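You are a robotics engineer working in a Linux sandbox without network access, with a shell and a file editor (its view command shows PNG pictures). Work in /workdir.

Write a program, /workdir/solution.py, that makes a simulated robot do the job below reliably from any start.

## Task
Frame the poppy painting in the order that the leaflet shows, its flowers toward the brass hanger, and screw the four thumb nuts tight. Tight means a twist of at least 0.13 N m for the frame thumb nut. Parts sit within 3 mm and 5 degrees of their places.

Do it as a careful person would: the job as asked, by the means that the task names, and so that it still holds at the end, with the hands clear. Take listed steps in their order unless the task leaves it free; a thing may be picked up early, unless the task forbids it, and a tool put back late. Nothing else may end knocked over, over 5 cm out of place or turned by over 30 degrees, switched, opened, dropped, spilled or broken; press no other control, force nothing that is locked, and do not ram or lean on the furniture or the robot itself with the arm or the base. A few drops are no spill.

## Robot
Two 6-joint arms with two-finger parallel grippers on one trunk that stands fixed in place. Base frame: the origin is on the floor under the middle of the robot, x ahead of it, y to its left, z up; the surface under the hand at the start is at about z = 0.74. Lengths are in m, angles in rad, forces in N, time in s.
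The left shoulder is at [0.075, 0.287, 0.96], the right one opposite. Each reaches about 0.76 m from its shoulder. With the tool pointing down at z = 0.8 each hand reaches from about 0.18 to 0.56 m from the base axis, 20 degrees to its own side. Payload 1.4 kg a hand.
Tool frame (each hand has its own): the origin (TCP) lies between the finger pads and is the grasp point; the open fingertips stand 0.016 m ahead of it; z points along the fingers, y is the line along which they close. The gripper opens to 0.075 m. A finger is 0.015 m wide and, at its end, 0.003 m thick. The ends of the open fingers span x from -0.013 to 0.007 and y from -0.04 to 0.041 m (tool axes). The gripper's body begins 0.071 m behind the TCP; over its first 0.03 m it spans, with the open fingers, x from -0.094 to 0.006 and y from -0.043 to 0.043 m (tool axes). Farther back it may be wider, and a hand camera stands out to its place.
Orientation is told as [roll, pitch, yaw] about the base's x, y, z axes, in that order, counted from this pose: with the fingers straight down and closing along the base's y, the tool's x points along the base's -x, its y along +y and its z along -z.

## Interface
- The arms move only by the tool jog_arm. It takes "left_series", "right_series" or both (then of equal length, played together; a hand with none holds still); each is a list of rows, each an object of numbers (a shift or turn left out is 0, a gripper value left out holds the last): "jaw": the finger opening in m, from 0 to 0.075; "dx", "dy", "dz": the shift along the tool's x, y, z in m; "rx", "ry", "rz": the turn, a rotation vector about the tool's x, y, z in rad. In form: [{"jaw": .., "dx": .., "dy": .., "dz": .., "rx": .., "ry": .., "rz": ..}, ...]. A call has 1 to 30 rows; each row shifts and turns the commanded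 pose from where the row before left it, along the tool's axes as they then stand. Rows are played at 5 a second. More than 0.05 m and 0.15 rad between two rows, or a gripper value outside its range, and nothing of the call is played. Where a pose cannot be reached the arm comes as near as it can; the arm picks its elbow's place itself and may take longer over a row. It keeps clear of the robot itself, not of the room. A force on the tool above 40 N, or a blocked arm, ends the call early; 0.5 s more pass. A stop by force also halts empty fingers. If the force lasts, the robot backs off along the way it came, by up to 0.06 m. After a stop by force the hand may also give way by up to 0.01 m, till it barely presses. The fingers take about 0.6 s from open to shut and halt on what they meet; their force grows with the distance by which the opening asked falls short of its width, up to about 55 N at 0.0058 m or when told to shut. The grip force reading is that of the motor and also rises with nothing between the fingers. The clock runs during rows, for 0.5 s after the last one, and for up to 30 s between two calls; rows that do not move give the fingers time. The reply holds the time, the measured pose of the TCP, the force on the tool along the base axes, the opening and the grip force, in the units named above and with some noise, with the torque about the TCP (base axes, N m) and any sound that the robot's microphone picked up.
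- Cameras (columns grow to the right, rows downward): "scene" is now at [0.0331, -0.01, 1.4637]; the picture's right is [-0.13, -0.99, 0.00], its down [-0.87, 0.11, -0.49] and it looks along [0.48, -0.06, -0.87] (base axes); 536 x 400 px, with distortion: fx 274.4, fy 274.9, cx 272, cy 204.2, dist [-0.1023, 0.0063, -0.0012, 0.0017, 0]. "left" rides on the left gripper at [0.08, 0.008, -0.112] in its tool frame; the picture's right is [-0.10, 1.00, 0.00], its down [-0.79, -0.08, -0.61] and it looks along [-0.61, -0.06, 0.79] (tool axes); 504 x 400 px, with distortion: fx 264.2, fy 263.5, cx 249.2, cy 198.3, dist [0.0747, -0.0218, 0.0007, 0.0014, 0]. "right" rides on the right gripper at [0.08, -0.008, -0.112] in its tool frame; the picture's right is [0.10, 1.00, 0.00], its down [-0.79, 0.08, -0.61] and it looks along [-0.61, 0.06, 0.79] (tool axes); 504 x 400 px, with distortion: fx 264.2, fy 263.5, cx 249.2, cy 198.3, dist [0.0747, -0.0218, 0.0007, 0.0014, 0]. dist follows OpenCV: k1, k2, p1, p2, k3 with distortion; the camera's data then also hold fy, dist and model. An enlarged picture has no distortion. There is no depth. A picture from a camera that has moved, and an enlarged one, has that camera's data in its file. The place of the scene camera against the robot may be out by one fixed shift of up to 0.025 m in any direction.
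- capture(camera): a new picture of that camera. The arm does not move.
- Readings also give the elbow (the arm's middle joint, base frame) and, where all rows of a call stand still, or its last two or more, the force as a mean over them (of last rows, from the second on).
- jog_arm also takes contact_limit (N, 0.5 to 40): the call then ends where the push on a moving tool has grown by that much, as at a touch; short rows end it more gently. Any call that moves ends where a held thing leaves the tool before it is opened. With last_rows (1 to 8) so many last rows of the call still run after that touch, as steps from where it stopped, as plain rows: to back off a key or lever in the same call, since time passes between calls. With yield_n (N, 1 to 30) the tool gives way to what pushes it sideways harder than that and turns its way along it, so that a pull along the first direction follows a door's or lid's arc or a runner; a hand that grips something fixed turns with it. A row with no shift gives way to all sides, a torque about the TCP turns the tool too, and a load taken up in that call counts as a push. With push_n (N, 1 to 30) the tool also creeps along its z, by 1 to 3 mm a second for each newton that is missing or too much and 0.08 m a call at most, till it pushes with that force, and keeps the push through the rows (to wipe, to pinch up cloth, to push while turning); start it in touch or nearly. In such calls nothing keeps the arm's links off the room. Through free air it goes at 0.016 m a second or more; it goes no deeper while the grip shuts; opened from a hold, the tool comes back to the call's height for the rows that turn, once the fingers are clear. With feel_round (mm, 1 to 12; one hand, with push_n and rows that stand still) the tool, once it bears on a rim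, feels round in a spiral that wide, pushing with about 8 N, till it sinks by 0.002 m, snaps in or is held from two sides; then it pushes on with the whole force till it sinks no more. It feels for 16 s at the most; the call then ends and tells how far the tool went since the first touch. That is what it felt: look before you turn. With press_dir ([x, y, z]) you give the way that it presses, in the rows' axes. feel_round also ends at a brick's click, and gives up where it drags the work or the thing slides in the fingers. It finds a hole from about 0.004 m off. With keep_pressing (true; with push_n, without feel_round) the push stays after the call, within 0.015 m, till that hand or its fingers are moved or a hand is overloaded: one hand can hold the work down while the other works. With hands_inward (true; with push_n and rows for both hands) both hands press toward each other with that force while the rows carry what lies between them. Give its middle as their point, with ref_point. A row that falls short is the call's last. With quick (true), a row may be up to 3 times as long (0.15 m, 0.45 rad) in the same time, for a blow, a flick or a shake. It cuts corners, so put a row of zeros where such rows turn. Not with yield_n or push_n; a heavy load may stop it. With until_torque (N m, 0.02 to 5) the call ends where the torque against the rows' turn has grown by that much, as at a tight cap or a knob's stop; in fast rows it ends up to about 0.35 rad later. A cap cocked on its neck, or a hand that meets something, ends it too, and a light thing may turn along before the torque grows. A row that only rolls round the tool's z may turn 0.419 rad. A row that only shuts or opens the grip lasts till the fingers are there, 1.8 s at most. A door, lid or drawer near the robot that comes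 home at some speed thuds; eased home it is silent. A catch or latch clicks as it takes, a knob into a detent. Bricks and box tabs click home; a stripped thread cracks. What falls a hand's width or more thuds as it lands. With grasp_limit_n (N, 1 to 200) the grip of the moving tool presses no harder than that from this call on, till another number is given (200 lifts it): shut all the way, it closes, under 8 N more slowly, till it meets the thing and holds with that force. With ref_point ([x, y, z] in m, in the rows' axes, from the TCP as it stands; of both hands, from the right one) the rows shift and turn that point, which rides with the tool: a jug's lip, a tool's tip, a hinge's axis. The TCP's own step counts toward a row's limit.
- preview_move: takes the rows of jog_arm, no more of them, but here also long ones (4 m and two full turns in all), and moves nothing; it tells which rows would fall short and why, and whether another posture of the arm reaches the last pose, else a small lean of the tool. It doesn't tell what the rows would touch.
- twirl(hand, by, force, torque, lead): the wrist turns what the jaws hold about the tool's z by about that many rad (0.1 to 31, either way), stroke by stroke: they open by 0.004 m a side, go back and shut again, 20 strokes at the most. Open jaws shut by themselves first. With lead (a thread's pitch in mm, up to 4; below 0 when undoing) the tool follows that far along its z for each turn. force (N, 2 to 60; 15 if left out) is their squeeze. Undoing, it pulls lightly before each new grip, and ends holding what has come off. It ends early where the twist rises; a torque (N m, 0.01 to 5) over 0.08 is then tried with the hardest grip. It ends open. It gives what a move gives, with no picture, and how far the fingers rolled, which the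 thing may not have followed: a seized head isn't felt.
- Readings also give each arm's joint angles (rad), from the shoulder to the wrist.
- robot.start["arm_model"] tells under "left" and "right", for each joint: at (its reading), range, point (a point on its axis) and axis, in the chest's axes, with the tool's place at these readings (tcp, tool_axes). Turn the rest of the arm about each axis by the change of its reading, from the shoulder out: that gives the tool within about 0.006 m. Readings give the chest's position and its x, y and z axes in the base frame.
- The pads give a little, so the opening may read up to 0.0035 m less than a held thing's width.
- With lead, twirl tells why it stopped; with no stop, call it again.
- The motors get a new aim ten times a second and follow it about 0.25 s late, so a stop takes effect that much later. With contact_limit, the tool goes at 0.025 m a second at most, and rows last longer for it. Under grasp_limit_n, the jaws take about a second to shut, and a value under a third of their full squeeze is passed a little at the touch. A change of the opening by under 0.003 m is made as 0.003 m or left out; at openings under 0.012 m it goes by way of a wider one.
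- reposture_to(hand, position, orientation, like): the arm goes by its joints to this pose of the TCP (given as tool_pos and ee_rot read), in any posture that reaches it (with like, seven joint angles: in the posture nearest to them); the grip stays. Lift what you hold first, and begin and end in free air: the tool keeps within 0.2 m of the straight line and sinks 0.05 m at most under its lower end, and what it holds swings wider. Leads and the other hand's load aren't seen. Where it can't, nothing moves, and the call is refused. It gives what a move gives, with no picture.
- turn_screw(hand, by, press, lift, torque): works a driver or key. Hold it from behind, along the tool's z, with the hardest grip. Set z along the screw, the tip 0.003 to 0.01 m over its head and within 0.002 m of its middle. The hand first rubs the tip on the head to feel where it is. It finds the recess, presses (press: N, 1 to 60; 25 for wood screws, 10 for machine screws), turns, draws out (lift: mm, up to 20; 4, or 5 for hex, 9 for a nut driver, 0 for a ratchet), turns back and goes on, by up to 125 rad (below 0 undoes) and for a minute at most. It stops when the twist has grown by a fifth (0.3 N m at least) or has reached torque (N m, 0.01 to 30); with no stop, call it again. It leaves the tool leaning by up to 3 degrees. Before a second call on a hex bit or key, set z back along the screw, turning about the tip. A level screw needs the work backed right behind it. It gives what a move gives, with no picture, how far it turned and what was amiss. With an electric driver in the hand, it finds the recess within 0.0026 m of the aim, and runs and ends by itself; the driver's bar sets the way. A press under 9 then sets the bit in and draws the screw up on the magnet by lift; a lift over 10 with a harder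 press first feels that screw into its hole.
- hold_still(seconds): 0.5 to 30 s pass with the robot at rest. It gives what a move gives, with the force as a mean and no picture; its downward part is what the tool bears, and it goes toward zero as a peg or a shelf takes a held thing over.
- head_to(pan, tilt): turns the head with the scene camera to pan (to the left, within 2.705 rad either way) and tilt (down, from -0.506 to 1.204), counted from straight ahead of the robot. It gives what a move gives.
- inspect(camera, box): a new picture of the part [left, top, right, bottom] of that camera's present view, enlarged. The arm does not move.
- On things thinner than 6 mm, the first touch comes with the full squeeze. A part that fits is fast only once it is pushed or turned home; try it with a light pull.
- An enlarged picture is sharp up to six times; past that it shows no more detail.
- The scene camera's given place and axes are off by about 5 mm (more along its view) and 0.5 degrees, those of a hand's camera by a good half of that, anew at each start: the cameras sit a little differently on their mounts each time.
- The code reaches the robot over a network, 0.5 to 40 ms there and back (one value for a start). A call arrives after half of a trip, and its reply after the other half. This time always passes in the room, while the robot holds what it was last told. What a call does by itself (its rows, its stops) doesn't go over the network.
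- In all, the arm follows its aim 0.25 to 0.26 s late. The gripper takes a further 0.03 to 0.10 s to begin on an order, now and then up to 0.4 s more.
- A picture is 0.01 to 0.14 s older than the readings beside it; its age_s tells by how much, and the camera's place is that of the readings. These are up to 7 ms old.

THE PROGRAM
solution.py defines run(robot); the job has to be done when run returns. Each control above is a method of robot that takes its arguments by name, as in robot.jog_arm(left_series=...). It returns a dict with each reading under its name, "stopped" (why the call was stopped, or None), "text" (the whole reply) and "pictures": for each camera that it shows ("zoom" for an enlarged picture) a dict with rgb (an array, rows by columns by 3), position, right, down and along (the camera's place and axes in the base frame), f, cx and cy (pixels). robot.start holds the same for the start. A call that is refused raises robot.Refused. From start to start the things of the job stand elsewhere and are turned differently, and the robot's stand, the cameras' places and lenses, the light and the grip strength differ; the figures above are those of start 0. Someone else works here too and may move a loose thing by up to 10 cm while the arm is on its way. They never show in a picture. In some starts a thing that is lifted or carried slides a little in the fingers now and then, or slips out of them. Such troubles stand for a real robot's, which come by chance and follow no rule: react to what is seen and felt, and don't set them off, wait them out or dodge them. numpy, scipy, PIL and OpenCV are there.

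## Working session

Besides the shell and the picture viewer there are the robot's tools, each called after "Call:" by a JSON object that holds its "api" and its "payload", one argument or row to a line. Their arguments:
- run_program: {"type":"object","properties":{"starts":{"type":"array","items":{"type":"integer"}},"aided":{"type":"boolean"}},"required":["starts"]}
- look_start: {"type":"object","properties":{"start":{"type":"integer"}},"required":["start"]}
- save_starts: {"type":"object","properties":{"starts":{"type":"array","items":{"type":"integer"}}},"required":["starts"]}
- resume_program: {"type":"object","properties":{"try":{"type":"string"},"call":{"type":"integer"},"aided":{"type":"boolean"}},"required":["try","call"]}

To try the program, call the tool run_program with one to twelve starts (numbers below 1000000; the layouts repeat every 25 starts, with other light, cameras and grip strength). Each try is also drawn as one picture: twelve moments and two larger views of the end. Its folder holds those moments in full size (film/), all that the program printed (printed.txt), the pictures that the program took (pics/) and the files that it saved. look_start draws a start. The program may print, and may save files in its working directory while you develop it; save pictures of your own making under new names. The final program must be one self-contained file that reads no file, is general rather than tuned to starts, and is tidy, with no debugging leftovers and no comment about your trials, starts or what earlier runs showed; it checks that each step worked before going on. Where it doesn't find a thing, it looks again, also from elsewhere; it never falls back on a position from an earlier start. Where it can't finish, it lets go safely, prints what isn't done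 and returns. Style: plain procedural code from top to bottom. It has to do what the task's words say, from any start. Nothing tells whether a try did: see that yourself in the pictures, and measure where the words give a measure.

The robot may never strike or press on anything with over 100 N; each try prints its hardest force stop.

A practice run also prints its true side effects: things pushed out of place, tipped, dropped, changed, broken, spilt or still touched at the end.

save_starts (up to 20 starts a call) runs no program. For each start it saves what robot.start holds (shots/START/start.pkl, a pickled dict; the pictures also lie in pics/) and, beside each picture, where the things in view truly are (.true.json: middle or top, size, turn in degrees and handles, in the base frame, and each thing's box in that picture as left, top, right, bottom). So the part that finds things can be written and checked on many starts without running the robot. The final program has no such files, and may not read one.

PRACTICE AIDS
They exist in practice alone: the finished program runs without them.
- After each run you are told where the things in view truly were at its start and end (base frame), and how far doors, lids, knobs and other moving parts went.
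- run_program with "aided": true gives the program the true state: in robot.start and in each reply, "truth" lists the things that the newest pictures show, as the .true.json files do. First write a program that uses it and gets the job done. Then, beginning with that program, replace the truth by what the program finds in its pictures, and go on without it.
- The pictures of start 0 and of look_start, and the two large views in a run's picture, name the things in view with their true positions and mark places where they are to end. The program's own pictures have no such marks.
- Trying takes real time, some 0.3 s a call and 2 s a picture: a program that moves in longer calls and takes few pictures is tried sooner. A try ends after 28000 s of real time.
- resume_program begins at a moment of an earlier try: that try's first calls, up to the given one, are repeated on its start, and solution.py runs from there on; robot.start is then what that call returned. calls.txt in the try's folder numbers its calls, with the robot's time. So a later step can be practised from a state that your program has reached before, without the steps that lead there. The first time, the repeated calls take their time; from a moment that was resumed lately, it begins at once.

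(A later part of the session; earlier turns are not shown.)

```bash
cd /workdir/dev && wc -l geo.py kin.py vis.py ctl.py plan.py act.py find.py shove.py lay.py nut.py main.py trail.py && cat mk.sh && cat nut.py
```

```text
    96 geo.py
    75 kin.py
   388 vis.py
   355 ctl.py
   205 plan.py
   159 act.py
   220 find.py
    77 shove.py
   322 lay.py
   282 nut.py
   100 main.py
    70 trail.py
  2349 total
#!/bin/bash
cd /workdir/dev; for f in "$@"; do cat $f.py; done > ../solution.py; python3 -m py_compile ../solution.py


# ---------------------------------------------------------------- the nuts

NUT_JAW, NUT_LEAN = 0.04, 0.26
HEADINGS = np.radians(np.arange(-150, 151, 5))
LEANS = (NUT_LEAN, 0.38, 0.5, 0.1, -0.05, 0.62, 0.74, 0.82, 0.88, 0.92, 0.95, 0.98)
PITCH, FREE_TURNS, SEATED, MOST_TURNS = 0.0008, 5.2, 5.9, 12
TIGHT = 0.21


def nut_grips(foot, headings, lean):
    """Tool poses round a nut. The fingertips stay low, unless the hand leans so far that its camera needs the room."""
    R, higher = tool_axes(headings, lean), 0.05 * max(lean - 0.88, 0)
    corner = spin(2, headings) @ [0.0045 * lean + 0.4 * higher - 0.0068, 0, 0.0028 + higher]
    return pose(foot + corner - R @ [0.006, 0, TIP], R)


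def stud(k, height=FRAME_TOP):
    return apply(W.parts['back']['T'], SQUARE[k] * [STUD_X, STUD_Y, 0] + height * UP)


def nut_pick(hand, foot, things, leans=LEANS):
    """The ease, heading and lean of the best way to straddle a nut. Small leans come first."""
    headings, best = bearing(hand, foot) + HEADINGS, (0.0, 0.0, 0.0)
    for lean in leans:
        low = nut_grips(foot, headings, lean)
        score = ease(hand, [(low, NUT_JAW, things), (shifted(low, 0.06 * UP), NUT_JAW, things)])
        k = (np.minimum(score, 0.7) - 0.1 * np.abs(HEADINGS)).argmax()
        if score[k] > best[0]:
            best = (score[k], headings[k], lean)
        if best[0] > 0.4:
            break
    return best


def widest_stroke(hand, foot, things):
    """The lean, and the first and last heading, of the longest turn that the hand can make round a nut."""
    headings, best = bearing(hand, foot) + HEADINGS, (0.0, 0.0, 0.0)
    for lean in LEANS[:3]:
        able = ease(hand, [(nut_grips(foot, headings, lean), NUT_JAW, things)]) > 0.15
        for first, last in np.flatnonzero(np.diff(np.r_[0, able, 0])).reshape(-1, 2):
            if headings[last - 1] - headings[first] > best[1] - best[2] + 0.3:
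                best = (lean, headings[last - 1], headings[first])
    return best


def see_nut(hand, foot, reach):
    """How far a nut stands from where it is expected, as the hand's camera shows it. None if it does not show."""
    top = foot + NUT_H * UP
    view = enlarge(hand, top + SQUARE * (reach + 0.012))
    near = find_brass(view, top, reach) if reach > 0.01 else top
    seen, clarity = find_nut(view, find_nut(view, near, min(reach, 0.008))[0], 0.004)
    trail('nut seen', (seen - top) * 1000, clarity=clarity, views=[view], things=([part('nut', pose(seen - NUT_H * UP))], []))
    return seen - top if clarity > 0.45 and norm(seen - top) < reach + 0.012 else None


def sight_nut(hand, foot, reach):
    """Make the hand's pose agree with a nut's. From a low angle the nut's top cannot be measured."""
    arm = W.arms[hand]
    ray = foot + NUT_H * UP - (tool(hand) @ arm.camera)[:3, 3]
    shift = see_nut(hand, foot, reach) if -ray[2] > 0.4 * norm(ray) else None
    if shift is not None:
        arm.fix = pose(-shift) @ arm.fix
    return shift is not None


def straddle(hand, foot, heading, lean):
    """Bring the open fingers down on either side of a nut."""
    T = nut_grips(foot, heading, lean)
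    use(hand)
    travel(hand, shifted(T, max(0.06, 0.1 * lean) * UP), NUT_JAW)
    if not sight_nut(hand, foot, 0.02):
        raise Setback('a nut is not where it was')
    for height in (0.016, 0.002):
        line(hand, shifted(T, height * UP), 0.007)
        take_up_miss(hand, 0.8)
        sight_nut(hand, foot, 0.008)
    line(hand, T, 0.003)
    trail('straddle', miss_of(hand, T) * 1000)


def touch_down(hand, T):
    """Lower the tool to a pose and on, until what it holds bears on something."""
    line(hand, T, 0.003)
    for _ in range(5):
        before = tool(hand)[2, 3]
        rise(hand, -0.004, 0.002)
        trail('down', (before - tool(hand)[2, 3]) * 1000)
        if before - tool(hand)[2, 3] < 0.0018:
            return
    raise Setback('the nut meets nothing where it is put down')


def lift_nut(hand, name, heading, lean):
    arm = W.arms[hand]
    straddle(hand, place_of(name), heading, lean)
    grasp(hand, 2 * NUT_R, 25)
    load = inv(tool(hand)) @ W.parts[name]['T']
    arm.load = (name, shifted(load, [0, -load[1, 3], 0]))
    rise(hand, 0.05)


def fetch(hand, name, heading, lean):
    """Bring a nut that can only be reached with a low hand to a free place nearer by."""
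    things = obstacles([name])
    places = place_of(name) + lattice((0.35, 0.0125), (0.25, 0.0125), (0, 1))
    places = places[(np.abs(reach_to(hand, places) - 0.44) < 0.08) & (np.abs(places[:, 1]) < 0.4)]
    places = places[distance(places + 0.005 * UP, things, 0.04) > 0.035]
    headings = np.array([bearing(hand, place) for place in places])
    score = ease(hand, [(nut_grips(places, headings, angle), NUT_JAW, things) for angle in (lean, NUT_LEAN)])
    k = (np.minimum(score, 0.6) - norm(places - place_of(name), axis=1)).argmax()
    trail('FETCH', name, lean, places[k] * 1000, score[k])
    if score[k] <= 0:
        raise Setback('there is no room to put a nut down')
    lift_nut(hand, name, heading, lean)
    T = nut_grips(places[k], headings[k], lean)
    travel(hand, shifted(T, 0.04 * UP))
    touch_down(hand, shifted(T, 0.002 * UP))
    W.arms[hand].load = None
    set_jaw(hand, NUT_JAW, 3)
    W.parts[name]['T'] = pose(places[k])
    rise(hand, 0.06)


def take_nut(hand):
    """Pick up the loose nut that is easiest to get at."""
    for _ in range(2):
        picks = {name: nut_pick(hand, place_of(name), obstacles([name])) for name in W.parts if W.parts[name]['kind'] == 'nut'}
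        names = [name for name in picks if picks[name][0] > 0]
        if not names:
            raise Setback('no loose nut is within reach')
        name = min(names, key=lambda name: abs(picks[name][2] - NUT_LEAN) + reach_to(hand, place_of(name)))
        trail('NUT', name, place_of(name) * 1000, picks[name])
        if picks[name][2] == NUT_LEAN:
            return lift_nut(hand, name, *picks[name][1:])
        fetch(hand, name, *picks[name][1:])
    raise Setback('a nut could not be brought near enough')


def measure_nut(hand):
    """See how the held nut sits in the fingers."""
    name = W.arms[hand].load[0]
    shift = see_nut(hand, place_of(name), 0.008)
    if shift is not None:
        W.parts[name]['T'] = pose(place_of(name) + shift)
        hold(hand, name)


def put_nut(hand, k):
    """Touch the frame with the held nut to learn its height, then slip it over a stud and let go."""
    arm = W.arms[hand]
    name, heading = arm.load[0], nut_pick(hand, stud(k, STUD_H), obstacles(arm.load[:1]), [NUT_LEAN])[1]
    R, ahead = tool_axes(heading, NUT_LEAN), rz(heading)[:, 0]
    beside = W.parts['back']['T'][:3, :3] @ (SQUARE[k] * [-0.03, -0.003, 0])

    def over(height, aside):
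        return pose(stud(k, height) + aside - R @ arm.load[1][:3, 3], R)

    def foot():
        """The height of the nut's foot. Under pressure the links take up a sixth of what the readings fall short."""
        return place_of(name)[2] - TABLE + (tool(hand)[2, 3] - intended(hand)[2, 3]) / 6

    def sight_stud():
        view = enlarge(hand, stud(k) + SQUARE * 0.03)
        shift, score = find_pin(view, stud(k), STUD_R, STUD_H - FRAME_TOP, 0.009)
        trail('pin', shift * 1000, score=score, views=[view], things=([dict(W.parts['back'], T=shifted(W.parts['back']['T'], shift))], []))
        if score > 0.4:
            arm.fix = pose(-shift) @ arm.fix

    travel(hand, over(STUD_H + 0.025, beside))
    first_sight(hand, 'back')
    measure_nut(hand)
    line(hand, over(FRAME_TOP + 0.012, beside), 0.008)
    take_up_miss(hand)
    touch_down(hand, over(FRAME_TOP, beside))
    trail('touch', (foot() - FRAME_TOP) * 1000, (tool(hand)[2, 3] - intended(hand)[2, 3]) * 1000)
    arm.fix = pose((FRAME_TOP - foot()) * UP) @ arm.fix
    line(hand, over(STUD_H + 0.015, beside), 0.008)
    for along in (0, 0.0012, -0.0012, 0, 0.0024, -0.0024, 0.0006, -0.0006, 0.0018, -0.0018):
        def goal():
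            return over(STUD_H + 0.013, along * ahead)

        measure_nut(hand)
        settle(hand, goal, 0.014 * UP, lambda: norm(miss_of(hand, goal(), arm.load[1][:3, 3])[:2]) < 0.0006, sight_stud)
        trail('over stud', miss_of(hand, goal(), arm.load[1][:3, 3]) * 1000)
        carry_loads()
        rise(hand, STUD_H - 0.011 - foot(), 0.003)
        trail('ON STUD', along, (foot() - STUD_H) * 1000, (place_of(name) - stud(k, STUD_H)) * 1000)
        true_nut(stud(k), k)
        if -0.0082 < foot() - STUD_H < -0.0034:
            break
        rise(hand, 0.025, 0.008)
    else:
        raise Setback('the nut does not go over its stud')
    arm.load = None
    set_jaw(hand, NUT_JAW, 3)
    del W.parts[name]
    W.laid.append(name)
    W.turned[k] = 0.0
    rod = [*(SQUARE[k, :2] * [STUD_X, STUD_Y]), NUT_R, FRAME_TOP + COLLAR_H, FRAME_TOP + NUT_H, PAINT['brass']]
    W.parts['back']['rods'] = np.vstack([W.parts['back']['rods'], rod])
    rise(hand, 0.03)


def screw(hand, k):
    """Run a nut down in light strokes. Then turn it with the hardest grip, bit by bit, until the wrist feels it tight."""
    arm = W.arms[hand]
    lean, first, last = widest_stroke(hand, stud(k), obstacles(['back']))
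    trail('SCREW', k, lean, first, last)
    if first - last < 1.0:
        raise Setback('there is no room to turn a nut')
    marks, shifts = np.linspace(last, first, 4), np.zeros((4, 3))

    def foot():
        return stud(k) + UP * max(0.005 - PITCH * W.turned[k] / (2 * np.pi), 0)

    def sweep(start, end, step, jaw=None, lower=0.0):
        headings = np.linspace(start, end, int(abs(end - start) / step) + 2)[1:]
        feet = foot() - lower * UP + np.column_stack([np.interp(headings, marks, shift) for shift in shifts.T])
        return through(hand, nut_grips(feet, headings, lean), jaw, quick=step > 0.12)

    def look(i):
        shift = see_nut(hand, foot() + shifts[i], 0.008)
        return np.zeros(3) if shift is None else shift

    straddle(hand, foot(), marks[1], lean)
    for i, j in ((1, 0), (0, 2), (2, 3)):
        sweep(marks[i], marks[j], 0.3)
        shifts[j] += look(j)
    trail('shifts', shifts.ravel() * 1000)
    now, free, rise_in_twist = first, [0.08], 0.0
    while rise_in_twist < TIGHT:
        if W.turned[k] > MOST_TURNS * 2 * np.pi:
            raise Setback('a nut does not get tight')
        if now < first:
            sweep(now, first, 0.36, NUT_JAW)
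            shifts += look(3)
        hard = W.turned[k] > FREE_TURNS * 2 * np.pi - 0.5
        grasp(hand, 2 * NUT_R, 200 if hard else 8)
        now, stop = first, None
        while now > last + 0.05 and rise_in_twist < TIGHT and not stop:
            step = 2 * np.pi if not hard else 0.3 if W.turned[k] < SEATED * 2 * np.pi else 0.16
            step = min(step, now - last)
            stop = sweep(now, now - step, 0.1 if hard else 0.3, lower=0.002 * (W.turned[k] == 0))
            now, W.turned[k] = now - step, W.turned[k] + step
            rise_in_twist = (arm.twist - np.clip(np.median(free), 0.05, 0.12)) * hard
            free.append(arm.twist)
            trail('TURN', k, '%.2f' % (W.turned[k] / 2 / np.pi), now, twist=arm.twist, rise=rise_in_twist, jaw=arm.jaw)
        set_jaw(hand, NUT_JAW, 2)
        true_nut(stud(k), k)
    W.tight.append(k)
    rise(hand, 0.05)
    first_sight(hand, 'back')


def fasten(hand):
    """Put a nut on one more stud and screw it tight. If no bare stud is near enough, slide the frame first."""
    def bare():
        return [k for k in range(4) if k not in W.tight]

    def stroke(k, B):
        foot = apply(B, SQUARE[k] * [STUD_X, STUD_Y, 0] + FRAME_TOP * UP)
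        _, first, last = widest_stroke(hand, foot, obstacles(['back']))
        return (first - last) * (nut_pick(hand, foot + 0.01 * UP, obstacles(['back']), [NUT_LEAN])[0] > 0.15)

    def ending(poses):
        far = np.maximum(reach_to(hand, apply_each(poses, SQUARE[bare()] * [STUD_X, STUD_Y, 0])) - 0.5, 0)
        return 20 * far.min(-1) + np.minimum(6 * far, 0.25 + far).sum(-1)

    started = [k for k in bare() if k in W.turned]
    if not started and not W.arms[hand].load and max(stroke(k, W.parts['back']['T']) for k in bare()) < 2.4:
        slide_back(ending, lambda B: 0.05 * sum(4 - stroke(k, B) for k in bare()))
    k = max(started or bare(), key=lambda k: stroke(k, W.parts['back']['T']))
    if not started:
        if not W.arms[hand].load:
            take_nut(hand)
        mark(f'nut{len(W.tight)}_held')
        put_nut(hand, k)
        mark(f'nut{len(W.tight)}_on')
    screw(hand, k)
    mark(f'nut{len(W.tight) - 1}_tight')
```

```bash
cd /workdir/dev && cat main.py && cat trail.py && cat geo.py && cat ctl.py
```

```text
# ---------------------------------------------------------------- the job

LOOKOUTS = np.array([(0.40, 0.2, 0, 0.2, 0), (0.42, 0.08, -0.9, 0.55, 0), (0.34, 0.12, 0.2, 0.1, -0.9),
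                     (0.48, 0.2, 0.1, 0.6, 0.6)])


def calibrate(hand):
    """Learn where an arm truly is from four looks at the table."""
    arm, s, looks = W.arms[hand], SIDE[hand], []
    use(hand)
    for x, y, heading, lean, roll in LOOKOUTS + [0, 0, 0, 0.1, 0] * np.array(W.setbacks % 3):
        travel(hand, pose([x, s * y, 0.9], tool_axes(s * heading, lean, s * roll)), OPEN)
        set_jaw(hand, OPEN, 1)
        looks.append((capture(hand), arm.q.copy(), arm.slack))
    find_fingertips(hand, [look[0] for look in looks])
    blind = finger_mask(dict(arm.whole, T=arm.camera), np.eye(4), arm.jaw)
    for view, arm.q, arm.slack in looks:
        arm.fix = np.eye(4)
        locate(hand, [dict(view, blind=blind)], wide=0.09 if arm.notes else 0.16, study=True)
    trail('MODEL', hand, len(arm.notes), np.degrees(arm.model[:6]), arm.model[6:] * 1000)
    if len(arm.notes) < 2:
        raise Setback(f'the {hand} camera does not find the parts')


def back_off(hand):
    """Open an empty hand a little and take it up, away from whatever it touches."""
    arm = W.arms[hand]
    if arm.load and arm.load[0] == 'back':
        arm.load = None
    if not arm.load and tool(hand)[2, 3] < 0.84:
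        set_jaw(hand, min(max(arm.jaw + 0.012, PINCH_JAW), OPEN), 3)
        line(hand, intended(hand) @ pose([0, 0, -0.025]), 0.005)
    if tool(hand)[2, 3] < 0.84:
        rise(hand, 0.85 - tool(hand)[2, 3])


def insist(step, *arguments):
    """Carry out a step. After a setback, look at the table anew and try again."""
    for attempt in range(5):
        try:
            if attempt:
                for hand in SIDE:
                    back_off(hand)
            if attempt and step is not survey:
                survey()
            return step(*arguments)
        except (Setback, W.robot.Refused) as trouble:
            print('Setback:', trouble)
            trail('SETBACK', trouble)
            mark(f'setback{W.setbacks}')
            W.setbacks += 1
    raise Setback('five tries in a row have failed')


def give_up(hand):
    """Put what a hand holds back where it was taken, and clear the hand."""
    arm = W.arms[hand]
    try:
        back_off(hand)
        if arm.load:
            travel(hand, shifted(arm.taken, 0.04 * UP))
            line(hand, arm.taken, 0.005)
            arm.load = None
            back_off(hand)
        park(hand)
    except (Setback, W.robot.Refused) as trouble:
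        print('Setback:', trouble)


def work():
    for name in LAYERS:
        if name not in W.laid:
            insist(stack, name)
    while len(W.tight) < 4:
        insist(fasten, 'right')
    for hand in SIDE:
        park(hand)


def run(robot):
    robot = Spy(robot)
    vars(W).update(robot=robot, arms={hand: new_arm(robot.start, hand) for hand in SIDE}, parts={}, room=[],
                   scene_fix=np.eye(4), last='right', laid=[], turned={}, tight=[], setbacks=0)
    try:
        insist(survey)
        for hand in SIDE:
            insist(calibrate, hand)
        mark('ready')
        insist(place_back)
        mark('placed')
        work()
        print('The painting is framed and the four nuts are tight.')
    except Setback as trouble:
        for hand in SIDE:
            give_up(hand)
        print(f'Stopped: {trouble}. Not laid:', ', '.join(n for n in LAYERS if n not in W.laid) or 'nothing',
              f'- nuts not tight: {4 - len(W.tight)}.')
    trail('END', W.laid, W.tight, W.setbacks)

import pickle, time
_T=dict(n=0,t0=time.time(),log=open('trail.txt','w'))
np.set_printoptions(precision=2,suppress=True,linewidth=220)
def _draw(view,things,others):
    im=np.clip(view['rgb'],0,255).astype(np.uint8)[:,:,::-1].copy()
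    if view['blind'] is not None:
        cs,_=cv2.findContours((view['blind']>0).astype(np.uint8),cv2.RETR_LIST,cv2.CHAIN_APPROX_NONE); cv2.drawContours(im,cs,-1,(255,128,0),1)
    if things:
        X,n,step=outline(view,things,others)
        if len(X):
            f,st,us=find_edges(view,X,n,step,3)
            for uv,a,b,c in zip(project(view,X),f,st,us):
                if c: cv2.circle(im,tuple(np.round(uv*16).astype(int).tolist()),14,(0,255,0) if b>0.2 and abs(a)<0.9*max(1,view['f'][0]/900) else (0,0,255),-1,cv2.LINE_AA,4)
    return im
def trail(tag,*a,views=None,things=None,**k):
    s=f"[{_T.get('calls',0)} {_T.get('clock',0):.0f}s {time.time()-_T['t0']:.0f}r] {tag} "+' '.join(str(x) for x in a)+' '+' '.join(f'{n}={round(float(v),4) if isinstance(v,(float,np.floating)) else v}' for n,v in k.items())
    if views is not None:
        _T['n']+=1; s+=f" pic={_T['n']}"
        ims=[_draw(v,*(things or ([],[]))) for v in views]; H=max(i.shape[0] for i in ims)
        if not _T.get('lean'): pickle.dump((tag,a,[dict(v,rgb=cv2.imencode('.jpg',np.clip(v['rgb'],0,255).astype(np.uint8),[cv2.IMWRITE_JPEG_QUALITY,98,cv2.IMWRITE_JPEG_SAMPLING_FACTOR,cv2.IMWRITE_JPEG_SAMPLING_FACTOR_444])[1],blind=None if v['blind'] is None else np.packbits(v['blind']>0)) for v in views],things,{h:(tool(h),m.jaw) for h,m in W.arms.items()}),open(f"v{_T['n']:03d}.pkl",'wb'))
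        cv2.imwrite(f"v{_T['n']:03d}.jpg",np.hstack([cv2.copyMakeBorder(i,0,H-i.shape[0],0,0,0) for i in ims]))
    _T['log'].write(s+'\n'); _T['log'].flush()
class Spy:
    def __init__(s,r): s._r=r; s.start=r.start; s.Refused=r.Refused
    def __getattr__(s,n):
        f=getattr(s._r,n)
        def call(**k):
            r=f(**k); _T['calls']=_T.get('calls',0)+1; _T['clock']=r.get('clock',_T.get('clock',0)); _T['last']=r if 'right_moment' in r else _T.get('last')
            if n in('capture','inspect'):
                for c,p in r.get('pictures',{}).items(): p['src']=(_T['calls'],k.get('camera'),n)
            if r.get('truth') is not None: _T['truth']=r['truth']
            if 'sound' in r['text'] or 'heard' in r['text']: trail('SOUND',[l for l in r['text'].split('\n') if 'sound' in l or 'heard' in l])
            return r
        return call
_view_of=view_of
def view_of(p): return dict(_view_of(p),src=p.get('src'))
_KIND={'frame back':'back','poppy painting':'painting','red window mount':'red','cream window mount':'cream','gilt slip':'gilt','acrylic pane':'pane','walnut frame':'frame','frame thumb nut':'nut'}
def _truth():
    if W.robot.start.get('truth') is None: return [],None
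    tr=W.robot.inspect(camera='scene',box=[0,0,536,400]).get('truth') or []
    b=[t for t in tr if t['name']=='frame back']
    return tr,(flat(*b[0]['centre'][:2],0.74,np.radians(b[0]['yaw']))@pose([0,-0.012,0]) if b else None)
def true_pose(name):
    tr,B=_truth()
    for t in tr:
        if _KIND.get(t['name'])==name:
            trail('TRUE',name,t['centre'],'yaw',t['yaw'],'tilt',t['tilt'],t['foot_top_z'],'in back',None if B is None else (apply(inv(B),t['centre'])*1000).round(1),'back',None if B is None else ((B[:2,3]*1000).round(),np.degrees(yaw_of(B)).round().item()))
def true_nut(near,k):
    tr,B=_truth(); nuts=[t for t in tr if t['name']=='frame thumb nut']
    if nuts and B is not None:
        S=apply(B,SQUARE[k]*[STUD_X,STUD_Y,0]); t=min(nuts,key=lambda t:norm(np.array(t['centre'][:2])-S[:2]))
        trail('TRUE nut',t['centre'],'yaw',t['yaw'],'tilt',t['tilt'],t['foot_top_z'],'back',(B[:2,3]*1000).round(),np.degrees(yaw_of(B)).round())

def mark(tag):
    d={k:v for k,v in vars(W).items() if k!='robot'}
    pickle.dump((d,_T.get('calls',0)),open(f"mark_{tag}.pkl",'wb')); trail('MARK',tag,'call',_T.get('calls',0))
def unmark(robot,run,tag):
    import glob
    d,_T['calls']=pickle.load(open(sorted(glob.glob(f'/workdir/runs/{run}*'))[0]+f'/mark_{tag}.pkl','rb')); vars(W).update(d); W.robot=Spy(robot)
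    if run<'035':
        for t in list(W.parts.values())+W.room:
            for b in list(t['blocks'])+t['filling']: b[6:]=np.where(b[6:]==10,11,b[6:])
            for b in t['rods']: b[5]=11 if b[5]==10 else b[5]
        for a in W.arms.values(): a.adrift=False
        if 'pane' in W.laid:
            dull = {PAINT['red']: 'glazed red', PAINT['cream']: 'glazed cream', PAINT['table']: 'glazed cream'}
            back=W.parts['back']; back['filling'] = [np.r_[b[:6], [PAINT[dull.get(paint, 'unsure')] for paint in b[6:]]] for b in back['filling']]
    if run<'036': W.room=W.room[1:]
    return W.robot
import functools
import itertools
from types import SimpleNamespace

import cv2
import numpy as np
from scipy import sparse
from scipy.optimize import least_squares
from scipy.sparse.csgraph import dijkstra
from scipy.spatial.transform import Rotation

# ---------------------------------------------------------------- geometry

UP = np.array([0.0, 0.0, 1.0])
DOWN = np.diag([-1.0, 1.0, -1.0])
TABLE = 0.74
norm = np.linalg.norm


def turn(vector):
    return Rotation.from_rotvec(np.array(vector, float)).as_matrix()


def turn_of(R):
    return Rotation.from_matrix(R).as_rotvec()


def rx(a):
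    return turn([a, 0, 0])


def ry(a):
    return turn([0, a, 0])


def rz(a):
    return turn([0, 0, a])


def wrap(a, period=2 * np.pi):
    return (a + period / 2) % period - period / 2


def pose(p=(0, 0, 0), R=np.eye(3)):
    T = np.zeros(np.broadcast_shapes(np.shape(p)[:-1], np.shape(R)[:-2]) + (4, 4))
    T[..., :3, :3], T[..., :3, 3], T[..., 3, 3] = R, p, 1
    return T


def inv(T):
    return np.linalg.inv(T)


def apply(T, X):
    return np.asarray(X, float) @ T[:3, :3].T + T[:3, 3]


def apply_each(poses, X):
    return X @ np.swapaxes(poses[..., :3, :3], -1, -2) + poses[..., None, :3, 3]


def shifted(T, d):
    return pose(T[..., :3, 3] + d, T[..., :3, :3])


def about(point, R, d=0.0):
    """The motion that turns by R about a point and shifts by d."""
    point = np.asarray(point, float)
    return pose(point - R @ point + d, R)


def gap(A, B):
    """Shift and turn, in base axes, that lead from pose A to pose B."""
    return np.r_[B[:3, 3] - A[:3, 3], turn_of(B[:3, :3] @ A[:3, :3].T)]


def blend(A, B, s):
    d = gap(A, B) * s
    return pose(A[:3, 3] + d[:3], turn(d[3:]) @ A[:3, :3])


def yaw_of(T):
    return np.arctan2(T[1, 0], T[0, 0])


def tilt_of(T):
    return np.arccos(np.clip(T[2, 2], -1, 1))


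def flat(x, y, z, yaw):
    return pose([x, y, z], rz(yaw))


def ramp(value, low, high):
    return np.clip((value - low) / (high - low), 0, 1).astype(np.float32)


# ---------------------------------------------------------------- where the hands truly are
# The readings come from the motors. Each arm's joint offsets, sag and the shift of its base are learnt
# from what its camera sees of the parts.

W = SimpleNamespace()
PLAY = np.radians(0.2)
RUN_UP = np.array([0.022, 0.014, 0.018, 0.018, 0.018, 0.018])
MODEL_MEAN = np.r_[np.zeros(6), 0.002, 0.002, 0.003, 0.003, np.zeros(5), PLAY]
MODEL_SPREAD = np.r_[0.01, 0.02, 0.02, 0.05, 0.04, 0.05, 0.001, 0.002, 0.01, 0.01, 0.015, 0.015, 0.008, 0.005, 0.005, 0.001]
FINGERTIP = np.array([0.004, 0.0022, 0.0168])
OPEN = 0.075


class Setback(Exception):
    """A step did not work. It may be tried again after a new look at the table."""


def new_arm(reply, hand):
    q, whole = np.delete(reply[hand + '_joint angles'], 2), view_of(reply['pictures'][hand])
    return SimpleNamespace(q=q, aim=q.copy(), goal=q.copy(), way=np.zeros(6), bias=np.zeros(6), slack=0.0, jaw=OPEN,
                           twist=0.0, model=MODEL_MEAN.copy(), notes=[], fix=np.eye(4), whole=whole,
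                           camera=inv(read_pose(reply, hand)) @ whole['T'], load=None, taken=None, parked=False,
                           adrift=False)


def note_readings(reply):
    for hand, arm in W.arms.items():
        q = np.delete(reply[hand + '_joint angles'], 2)
        J = jacobian(hand, q) * np.array([1, 1, 1, 0.3, 0.3, 0.3])[:, None]
        miss = gap(forward(hand, q), read_pose(reply, hand)) * [1, 1, 1, 0.3, 0.3, 0.3]
        q = q + np.linalg.solve(J.T @ J + 0.003 * np.eye(6), J.T @ miss)
        arm.q, arm.jaw, arm.twist = q, reply[hand + '_gripper_width'], reply[hand + '_moment'][2]
    return reply


def weight_torques(hand, q):
    T, points, axes = chain(hand, q)
    weights = [((points[1] + points[2]) / 2, 12, 1), ((points[2] + points[3]) / 2, 10, 2), (points[4], 7, 3),
               (apply(T, [-0.03, 0, -0.1]), 7, 4)]
    torque = np.zeros(6)
    for place, weight, last in weights:
        arms = place - points[:last + 1]
        torque[:last + 1] += weight * (arms[:, 0] * axes[:last + 1, 1] - arms[:, 1] * axes[:last + 1, 0])
    return torque


def joint_errors(hand, q, slack, model):
    return model[:6] + np.r_[model[15] * slack, model[6:10] * weight_torques(hand, q)[1:5], 0]


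def lag(hand, q):
    """How far friction holds each sliding joint behind its aim."""
    return np.array([0.0045, 0.002 + 0.0012 * abs(weight_torques(hand, q)[1]), 0.0068, 0.0085, 0.0083, 0.0077])


def base_error(hand, model):
    return about(shoulder(hand), turn([model[13], model[14], 0]), model[10:13])


def modelled(hand, q, slack, model):
    return base_error(hand, model) @ forward(hand, q + joint_errors(hand, q, slack, model))


def tool(hand):
    """The best knowledge of the tool's true pose."""
    arm = W.arms[hand]
    return arm.fix @ modelled(hand, arm.q, arm.slack, arm.model)


def joints_for(hand, T, slack=0.0):
    """The readings at which the tool truly has this pose, and their margin to the limits."""
    arm = W.arms[hand]
    true, margin = inverse(hand, inv(arm.fix @ base_error(hand, arm.model)) @ T)
    q = true - joint_errors(hand, true - arm.model[:6], slack, arm.model)
    return q, min(margin, (q - LIMITS[:, 0]).min(), (LIMITS[:, 1] - q).min(), 0.5 * (q[2] - FORE_BEND - 0.05))


def learn(hand, seen, covariance):
    """Take in a sighting of the tool's true pose, with its covariance about the TCP."""
    arm = W.arms[hand]
    floor = np.diag(np.array([0.0007] * 3 + [0.002] * 3) ** 2)
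    note = (arm.q.copy(), arm.slack, seen, np.linalg.cholesky(np.linalg.inv(covariance + floor)).T)
    if len(arm.notes) < 24:
        arm.notes.append(note)

        def misses(x):
            model = MODEL_MEAN + x * MODEL_SPREAD
            return np.concatenate([x] + [w @ gap(modelled(hand, q, slack, model), T) for q, slack, T, w in arm.notes])

        fit = least_squares(misses, (arm.model - MODEL_MEAN) / MODEL_SPREAD, loss='soft_l1', f_scale=2.5, max_nfev=4)
        arm.model = MODEL_MEAN + fit.x * MODEL_SPREAD


# ---------------------------------------------------------------- looking with the hands

def finger_mask(view, T, jaw):
    """The part of a hand camera's picture that the gripper covers."""
    mask = np.zeros(view['rgb'].shape[:2], np.uint8)
    solids = [[[x, y, z] for x in (0.008, -0.09) for y in (-0.062, 0.062) for z in (-0.066, -0.1)]]
    for s in (1, -1):
        slices = [(0.0185, -0.005, 0.004), (-0.01, -0.018, 0.0115), (-0.05, -0.05, 0.03), (-0.071, -0.085, 0.03)]
        rings = [[[x, s * (jaw / 2 + y), z] for x in (back, 0.006) for y in (-0.001, thick)] for z, back, thick in slices]
        solids += [a + b for a, b in zip(rings, rings[1:])]
    for solid in solids:
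        corners = np.clip(project(view, apply(T, solid)), -4000, 4000)
        cv2.fillConvexPoly(mask, cv2.convexHull(corners.astype(np.int32)), 1)
    return cv2.dilate(mask, np.ones((3, 3))).astype(np.float32)


def hand_view(hand, picture):
    arm, T = W.arms[hand], tool(hand)
    view = dict(view_of(picture), T=T @ arm.camera)
    view['blind'] = finger_mask(view, T, arm.jaw)
    return view


def capture(hand):
    return hand_view(hand, W.robot.capture(camera=hand)['pictures'][hand])


def enlarge(camera, points, margin=0.0):
    """An enlarged picture of the part of a camera's view that holds the points."""
    view = W.scene if camera == 'scene' else dict(W.arms[camera].whole, T=tool(camera) @ W.arms[camera].camera)
    uv, size = project(view, points), np.array(view['rgb'].shape[1::-1])
    low, high = np.clip(uv.min(0), 0, size), np.clip(uv.max(0), 0, size)
    half = size * np.clip(((high - low) / size).max() * (0.5 + margin), 1 / 12, 0.5)
    middle = np.clip((low + high) / 2, half, size - half)
    sides = [int(a) for a in np.r_[middle - half, middle + half]]
    picture = W.robot.inspect(camera=camera, box=sides)['pictures']['zoom']
    return dict(view_of(picture), T=view['T']) if camera == 'scene' else hand_view(camera, picture)


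def find_fingertips(hand, views):
    """Correct the camera's place on the hand by where the open fingertips stand in its pictures."""
    arm = W.arms[hand]
    view = dict(views[0], T=arm.camera, rgb=np.max([v['rgb'] for v in views], 0))
    across, along = np.meshgrid(np.arange(0.024, 0.056, 0.0002), np.arange(0.034, -0.014, -0.0002))
    rows, misses = [0.07 * np.eye(3)], [np.zeros(3)]
    for s in (1, -1):
        plane = np.stack([np.full_like(across, FINGERTIP[0]), s * across, along], -1)
        light = sample(view['rgb'], project(view, plane))[..., 0] ** GAMMA
        dark = np.percentile(light, 4)
        labels = cv2.connectedComponents((light < dark + 0.12 * (np.median(light) - dark)).astype(np.uint8))[1]
        core = labels == np.bincount(labels[-1][labels[-1] > 0], minlength=1).argmax()
        ground = cv2.dilate(light, np.ones((17, 17)))
        finger = core | (cv2.dilate(core.astype(np.uint8), np.ones((11, 11))) > 0) & (light < (dark + ground) / 2)
        top = np.nonzero(finger.any(1))[0].min()
        seen = np.array([FINGERTIP[0], s * across[top:top + 12][finger[top:top + 12]].mean(), along[top, 0]])
        ray = (seen - arm.camera[:3, 3]) / norm(seen - arm.camera[:3, 3])
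        rows.append(np.eye(3) - np.outer(ray, ray))
        misses.append(rows[-1] @ (FINGERTIP * [1, s, 1] + [0, s * arm.jaw / 2, 0] - seen))
    rows, misses = np.vstack(rows), np.concatenate(misses)
    shift = np.linalg.lstsq(rows, misses, rcond=None)[0]
    trail('tips', hand, shift * 1000, norm(rows @ shift - misses) * 1000)
    if norm(rows @ shift - misses) > 0.0016:
        raise Setback(f'the {hand} camera does not show its fingertips clearly')
    arm.camera = shifted(arm.camera, shift)


def scenery(but=()):
    return [thing for name, thing in W.parts.items() if name not in but]


def held():
    return [arm.load[0] for arm in W.arms.values() if arm.load]


def carry_loads():
    for hand, arm in W.arms.items():
        if arm.load:
            W.parts[arm.load[0]]['T'] = tool(hand) @ arm.load[1]


def locate(hand, views, names=None, wide=0.0, study=False, level=False):
    """Find the hand's true pose from the named parts in its pictures. Returns whether they were seen."""
    arm = W.arms[hand]
    carry_loads()
    names = [n for n in names or W.parts if n not in held() and W.parts[n]['kind'] != 'rest']
    movers, others = [W.parts[n] for n in names], scenery(names)
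    T = tool(hand)
    views = [dict(view, T=T @ arm.camera) for view in views]
    eye = views[0]['T']

    def shift_hand(motion):
        for view in views:
            view['T'] = inv(motion) @ view['T']
        if arm.load:
            W.parts[arm.load[0]]['T'] = inv(motion) @ W.parts[arm.load[0]]['T']
        return inv(motion) @ T

    if wide:
        turns = lattice((0, 1), (0, 1), (0, 1), (wide, 0.013), (wide, 0.013), (wide * 0.8, 0.03))
        turns[:, 3:] = turns[:, 3:] @ eye[:3, :3].T
        T = shift_hand(best_motion(views[0], movers, others, eye[:3, 3], turns, 3)[0])
        motion = align(views[:1], movers, others, T[:3, 3], [0.02] * 3 + [0.05] * 3, (14, 10, 6))[0]
        T = shift_hand(motion)
    spread = [0.003, 0.003] + [1e-5] * 4 if level else [0.003] * 3 + [0.02 if wide else 0.006] * 3
    if len(views) > 1:
        T = shift_hand(align(views[:1], movers, others, T[:3, 3], spread, (7, 4))[0])
    motion, share, count, covariance = align(views, movers, others, T[:3, 3], spread, (7, 4, 3, 2))
    T = shift_hand(motion)
    seen = share > 0.5 and count > (100 if study else 30) or share > 0.62 and count > 15 and not wide
    trail('locate', hand, share=share, count=count, off=gap(tool(hand), T) * 1000, views=views, things=(movers, others))
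    if seen:
        if study:
            learn(hand, T, covariance)
        arm.fix = T @ inv(modelled(hand, arm.q, arm.slack, arm.model))
    carry_loads()
    return seen


# ---------------------------------------------------------------- moving

def row_between(A, B):
    D = inv(A) @ B
    return dict(zip(('dx', 'dy', 'dz', 'rx', 'ry', 'rz'), np.r_[D[:3, 3], turn_of(D[:3, :3])].tolist()))


def play(hand, aims, jaw=None, **options):
    """Send the arm through joint aims, one row each. Returns why it was stopped, or None."""
    arm = W.arms[hand]
    for first in range(0, len(aims), 30):
        chunk = [arm.aim] + list(aims[first:first + 30])
        poses = [forward(hand, q) for q in chunk]
        rows = [row_between(a, b) for a, b in zip(poses, poses[1:])]
        if jaw is not None:
            for row, width in zip(rows, np.broadcast_to(jaw, len(aims))[first:]):
                row['jaw'] = float(width)
        reply = note_readings(W.robot.jog_arm(**{hand + '_series': rows}, **options))
        arm.aim, arm.parked = chunk[-1], False
        stop = reply['stopped'] or ('out of reach' if 'out of reach' in reply['text'] else '')
        if stop:
            trail('stopped', hand, why=reply['stopped'] or [line for line in reply['text'].splitlines() if 'out of reach' in line])
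            arm.aim, arm.goal, arm.way, arm.bias, arm.adrift = arm.q.copy(), arm.q.copy(), np.zeros(6), np.zeros(6), True
            break
    carry_loads()
    if arm.load and 'left the tool' in stop:
        name, arm.load = arm.load[0], None
        raise Setback(f'the {name} slipped out of the fingers')
    return stop


def renew_aim(hand):
    """After a stop, make sure from which pose the robot counts the next rows. For free air only."""
    arm = W.arms[hand]
    T = forward(hand, arm.aim)
    try:
        note_readings(W.robot.reposture_to(hand=hand, position=T[:3, 3].tolist(), like=np.insert(arm.aim, 2, 0).tolist(),
                                           orientation=Rotation.from_matrix(T[:3, :3] @ DOWN).as_euler('xyz').tolist()))
        arm.adrift = False
    except W.robot.Refused as reason:
        print('The aim could not be renewed:', reason)


def follow(hand, path, jaw=None, **options):
    """Lead the joints along a path of readings, each aimed ahead by what its friction holds it back."""
    arm = W.arms[hand]
    aims, mark = [], arm.goal.copy()
    longest = np.array([0.045, 0.135]) * (2.9 if options.get('quick') else 1)
    for q in path:
        moving = (q - mark) * arm.way > 0
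        moving |= np.abs(q - mark) > 0.003
        arm.way, mark = np.where(moving, np.sign(q - mark), arm.way), np.where(moving, q, mark)
        aim, last = mark + arm.bias + lag(hand, mark) * arm.way, aims[-1] if aims else arm.aim
        step = gap(forward(hand, last), forward(hand, aim))
        count = int((norm(step.reshape(2, 3), axis=1) / longest).max()) + 1
        aims += [last + (aim - last) * (k + 1) / count for k in range(count)]
    arm.goal, arm.slack = mark, -arm.way[0]
    if np.ndim(jaw):
        jaw = np.interp(np.linspace(0, 1, len(aims)), np.linspace(0, 1, len(jaw)), jaw)
    return play(hand, aims, jaw, **options)


def take_up_miss(hand, share=1.0):
    """In free air, what the joints fell short by is added to their later aims."""
    arm = W.arms[hand]
    arm.bias = np.clip(arm.bias + share * (arm.goal - arm.q), -0.04, 0.04)
    arm.goal = arm.aim - arm.bias - lag(hand, arm.goal) * arm.way


def intended(hand):
    arm = W.arms[hand]
    return arm.fix @ modelled(hand, arm.goal, arm.slack, arm.model)


def through(hand, poses, jaw=None, **options):
    """Move the tool through true poses, one row each."""
    arm = W.arms[hand]
    path, slack, last = [], arm.slack, arm.goal
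    for T in poses:
        q = joints_for(hand, T, slack)[0]
        if abs(q[0] - last[0]) > 0.003:
            slack, last = -np.sign(q[0] - last[0]), q
            q = joints_for(hand, T, slack)[0]
        path.append(q)
    return follow(hand, path, jaw, **options)


def steps(A, B, step):
    d = gap(A, B)
    count = int(max(norm(d[:3]) / step, norm(d[3:]) / (4 * step))) + 1
    return [blend(A, B, (k + 1) / count) for k in range(count)]


def line(hand, T, step=0.02, jaw=None, **options):
    """Move the tool straight to a true pose."""
    return through(hand, steps(intended(hand), T, step), jaw, **options)


def miss_of(hand, T, point=(0, 0, 0)):
    now = tool(hand)
    return np.r_[apply(T, point) - apply(now, point), gap(now, T)[3:]]


def settle(hand, goal, back, near_enough, look=None, tries=5):
    """Come to goal() from the side of back, look, and come again with a better aim until near_enough().

    Every joint arrives sliding, and the same way each time, which makes the arrival repeatable.
    """
    arm = W.arms[hand]
    stroke = joints_for(hand, goal())[0] - joints_for(hand, shifted(goal(), back))[0]
    way = np.where(np.abs(stroke) > 0.002, np.sign(stroke), np.where(arm.way < 0, -1.0, 1.0))
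    run_up = np.maximum(RUN_UP - np.abs(stroke), 0) * way
    q = joints_for(hand, goal(), -way[0])[0]
    for attempt in range(tries):
        path = [q - s * stroke for s in (0.5, 1.0) if attempt]
        path += [q - stroke - s * run_up for s in (1.0, 1.0, 0.6, 0.3, 0.0)]
        count = 4 + int(norm(back) / 0.008)
        if follow(hand, path + [q - stroke * (1 - (k + 1) / count) ** 1.4 for k in range(count)]):
            return False
        if look:
            look()
        done = near_enough()
        if done:
            break
        q = q + (0.6 if attempt else 1.0) * (joints_for(hand, goal(), -way[0])[0] - arm.q)
    take_up_miss(hand)
    return done


def set_jaw(hand, width, rows=2, **options):
    return play(hand, [W.arms[hand].aim] * rows, width, **options)


def swing(hand, q, jaw=None, pace=0.035):
    """Go to these readings by the joints."""
    arm = W.arms[hand]
    poses = [forward(hand, arm.goal + (q - arm.goal) * s) for s in np.linspace(0, 1, 9)]
    length = sum(max(norm(gap(a, b)[:3]), 0.33 * norm(gap(a, b)[3:])) for a, b in zip(poses, poses[1:]))
    count = int(length / pace) + 2
    ease = np.arange(1, count + 1) / count
    stop = follow(hand, [arm.goal + (q - arm.goal) * s for s in 0.6 * ease + 0.4 * ease ** 2 * (3 - 2 * ease)], jaw)
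    take_up_miss(hand, 0.6)
    return stop
```

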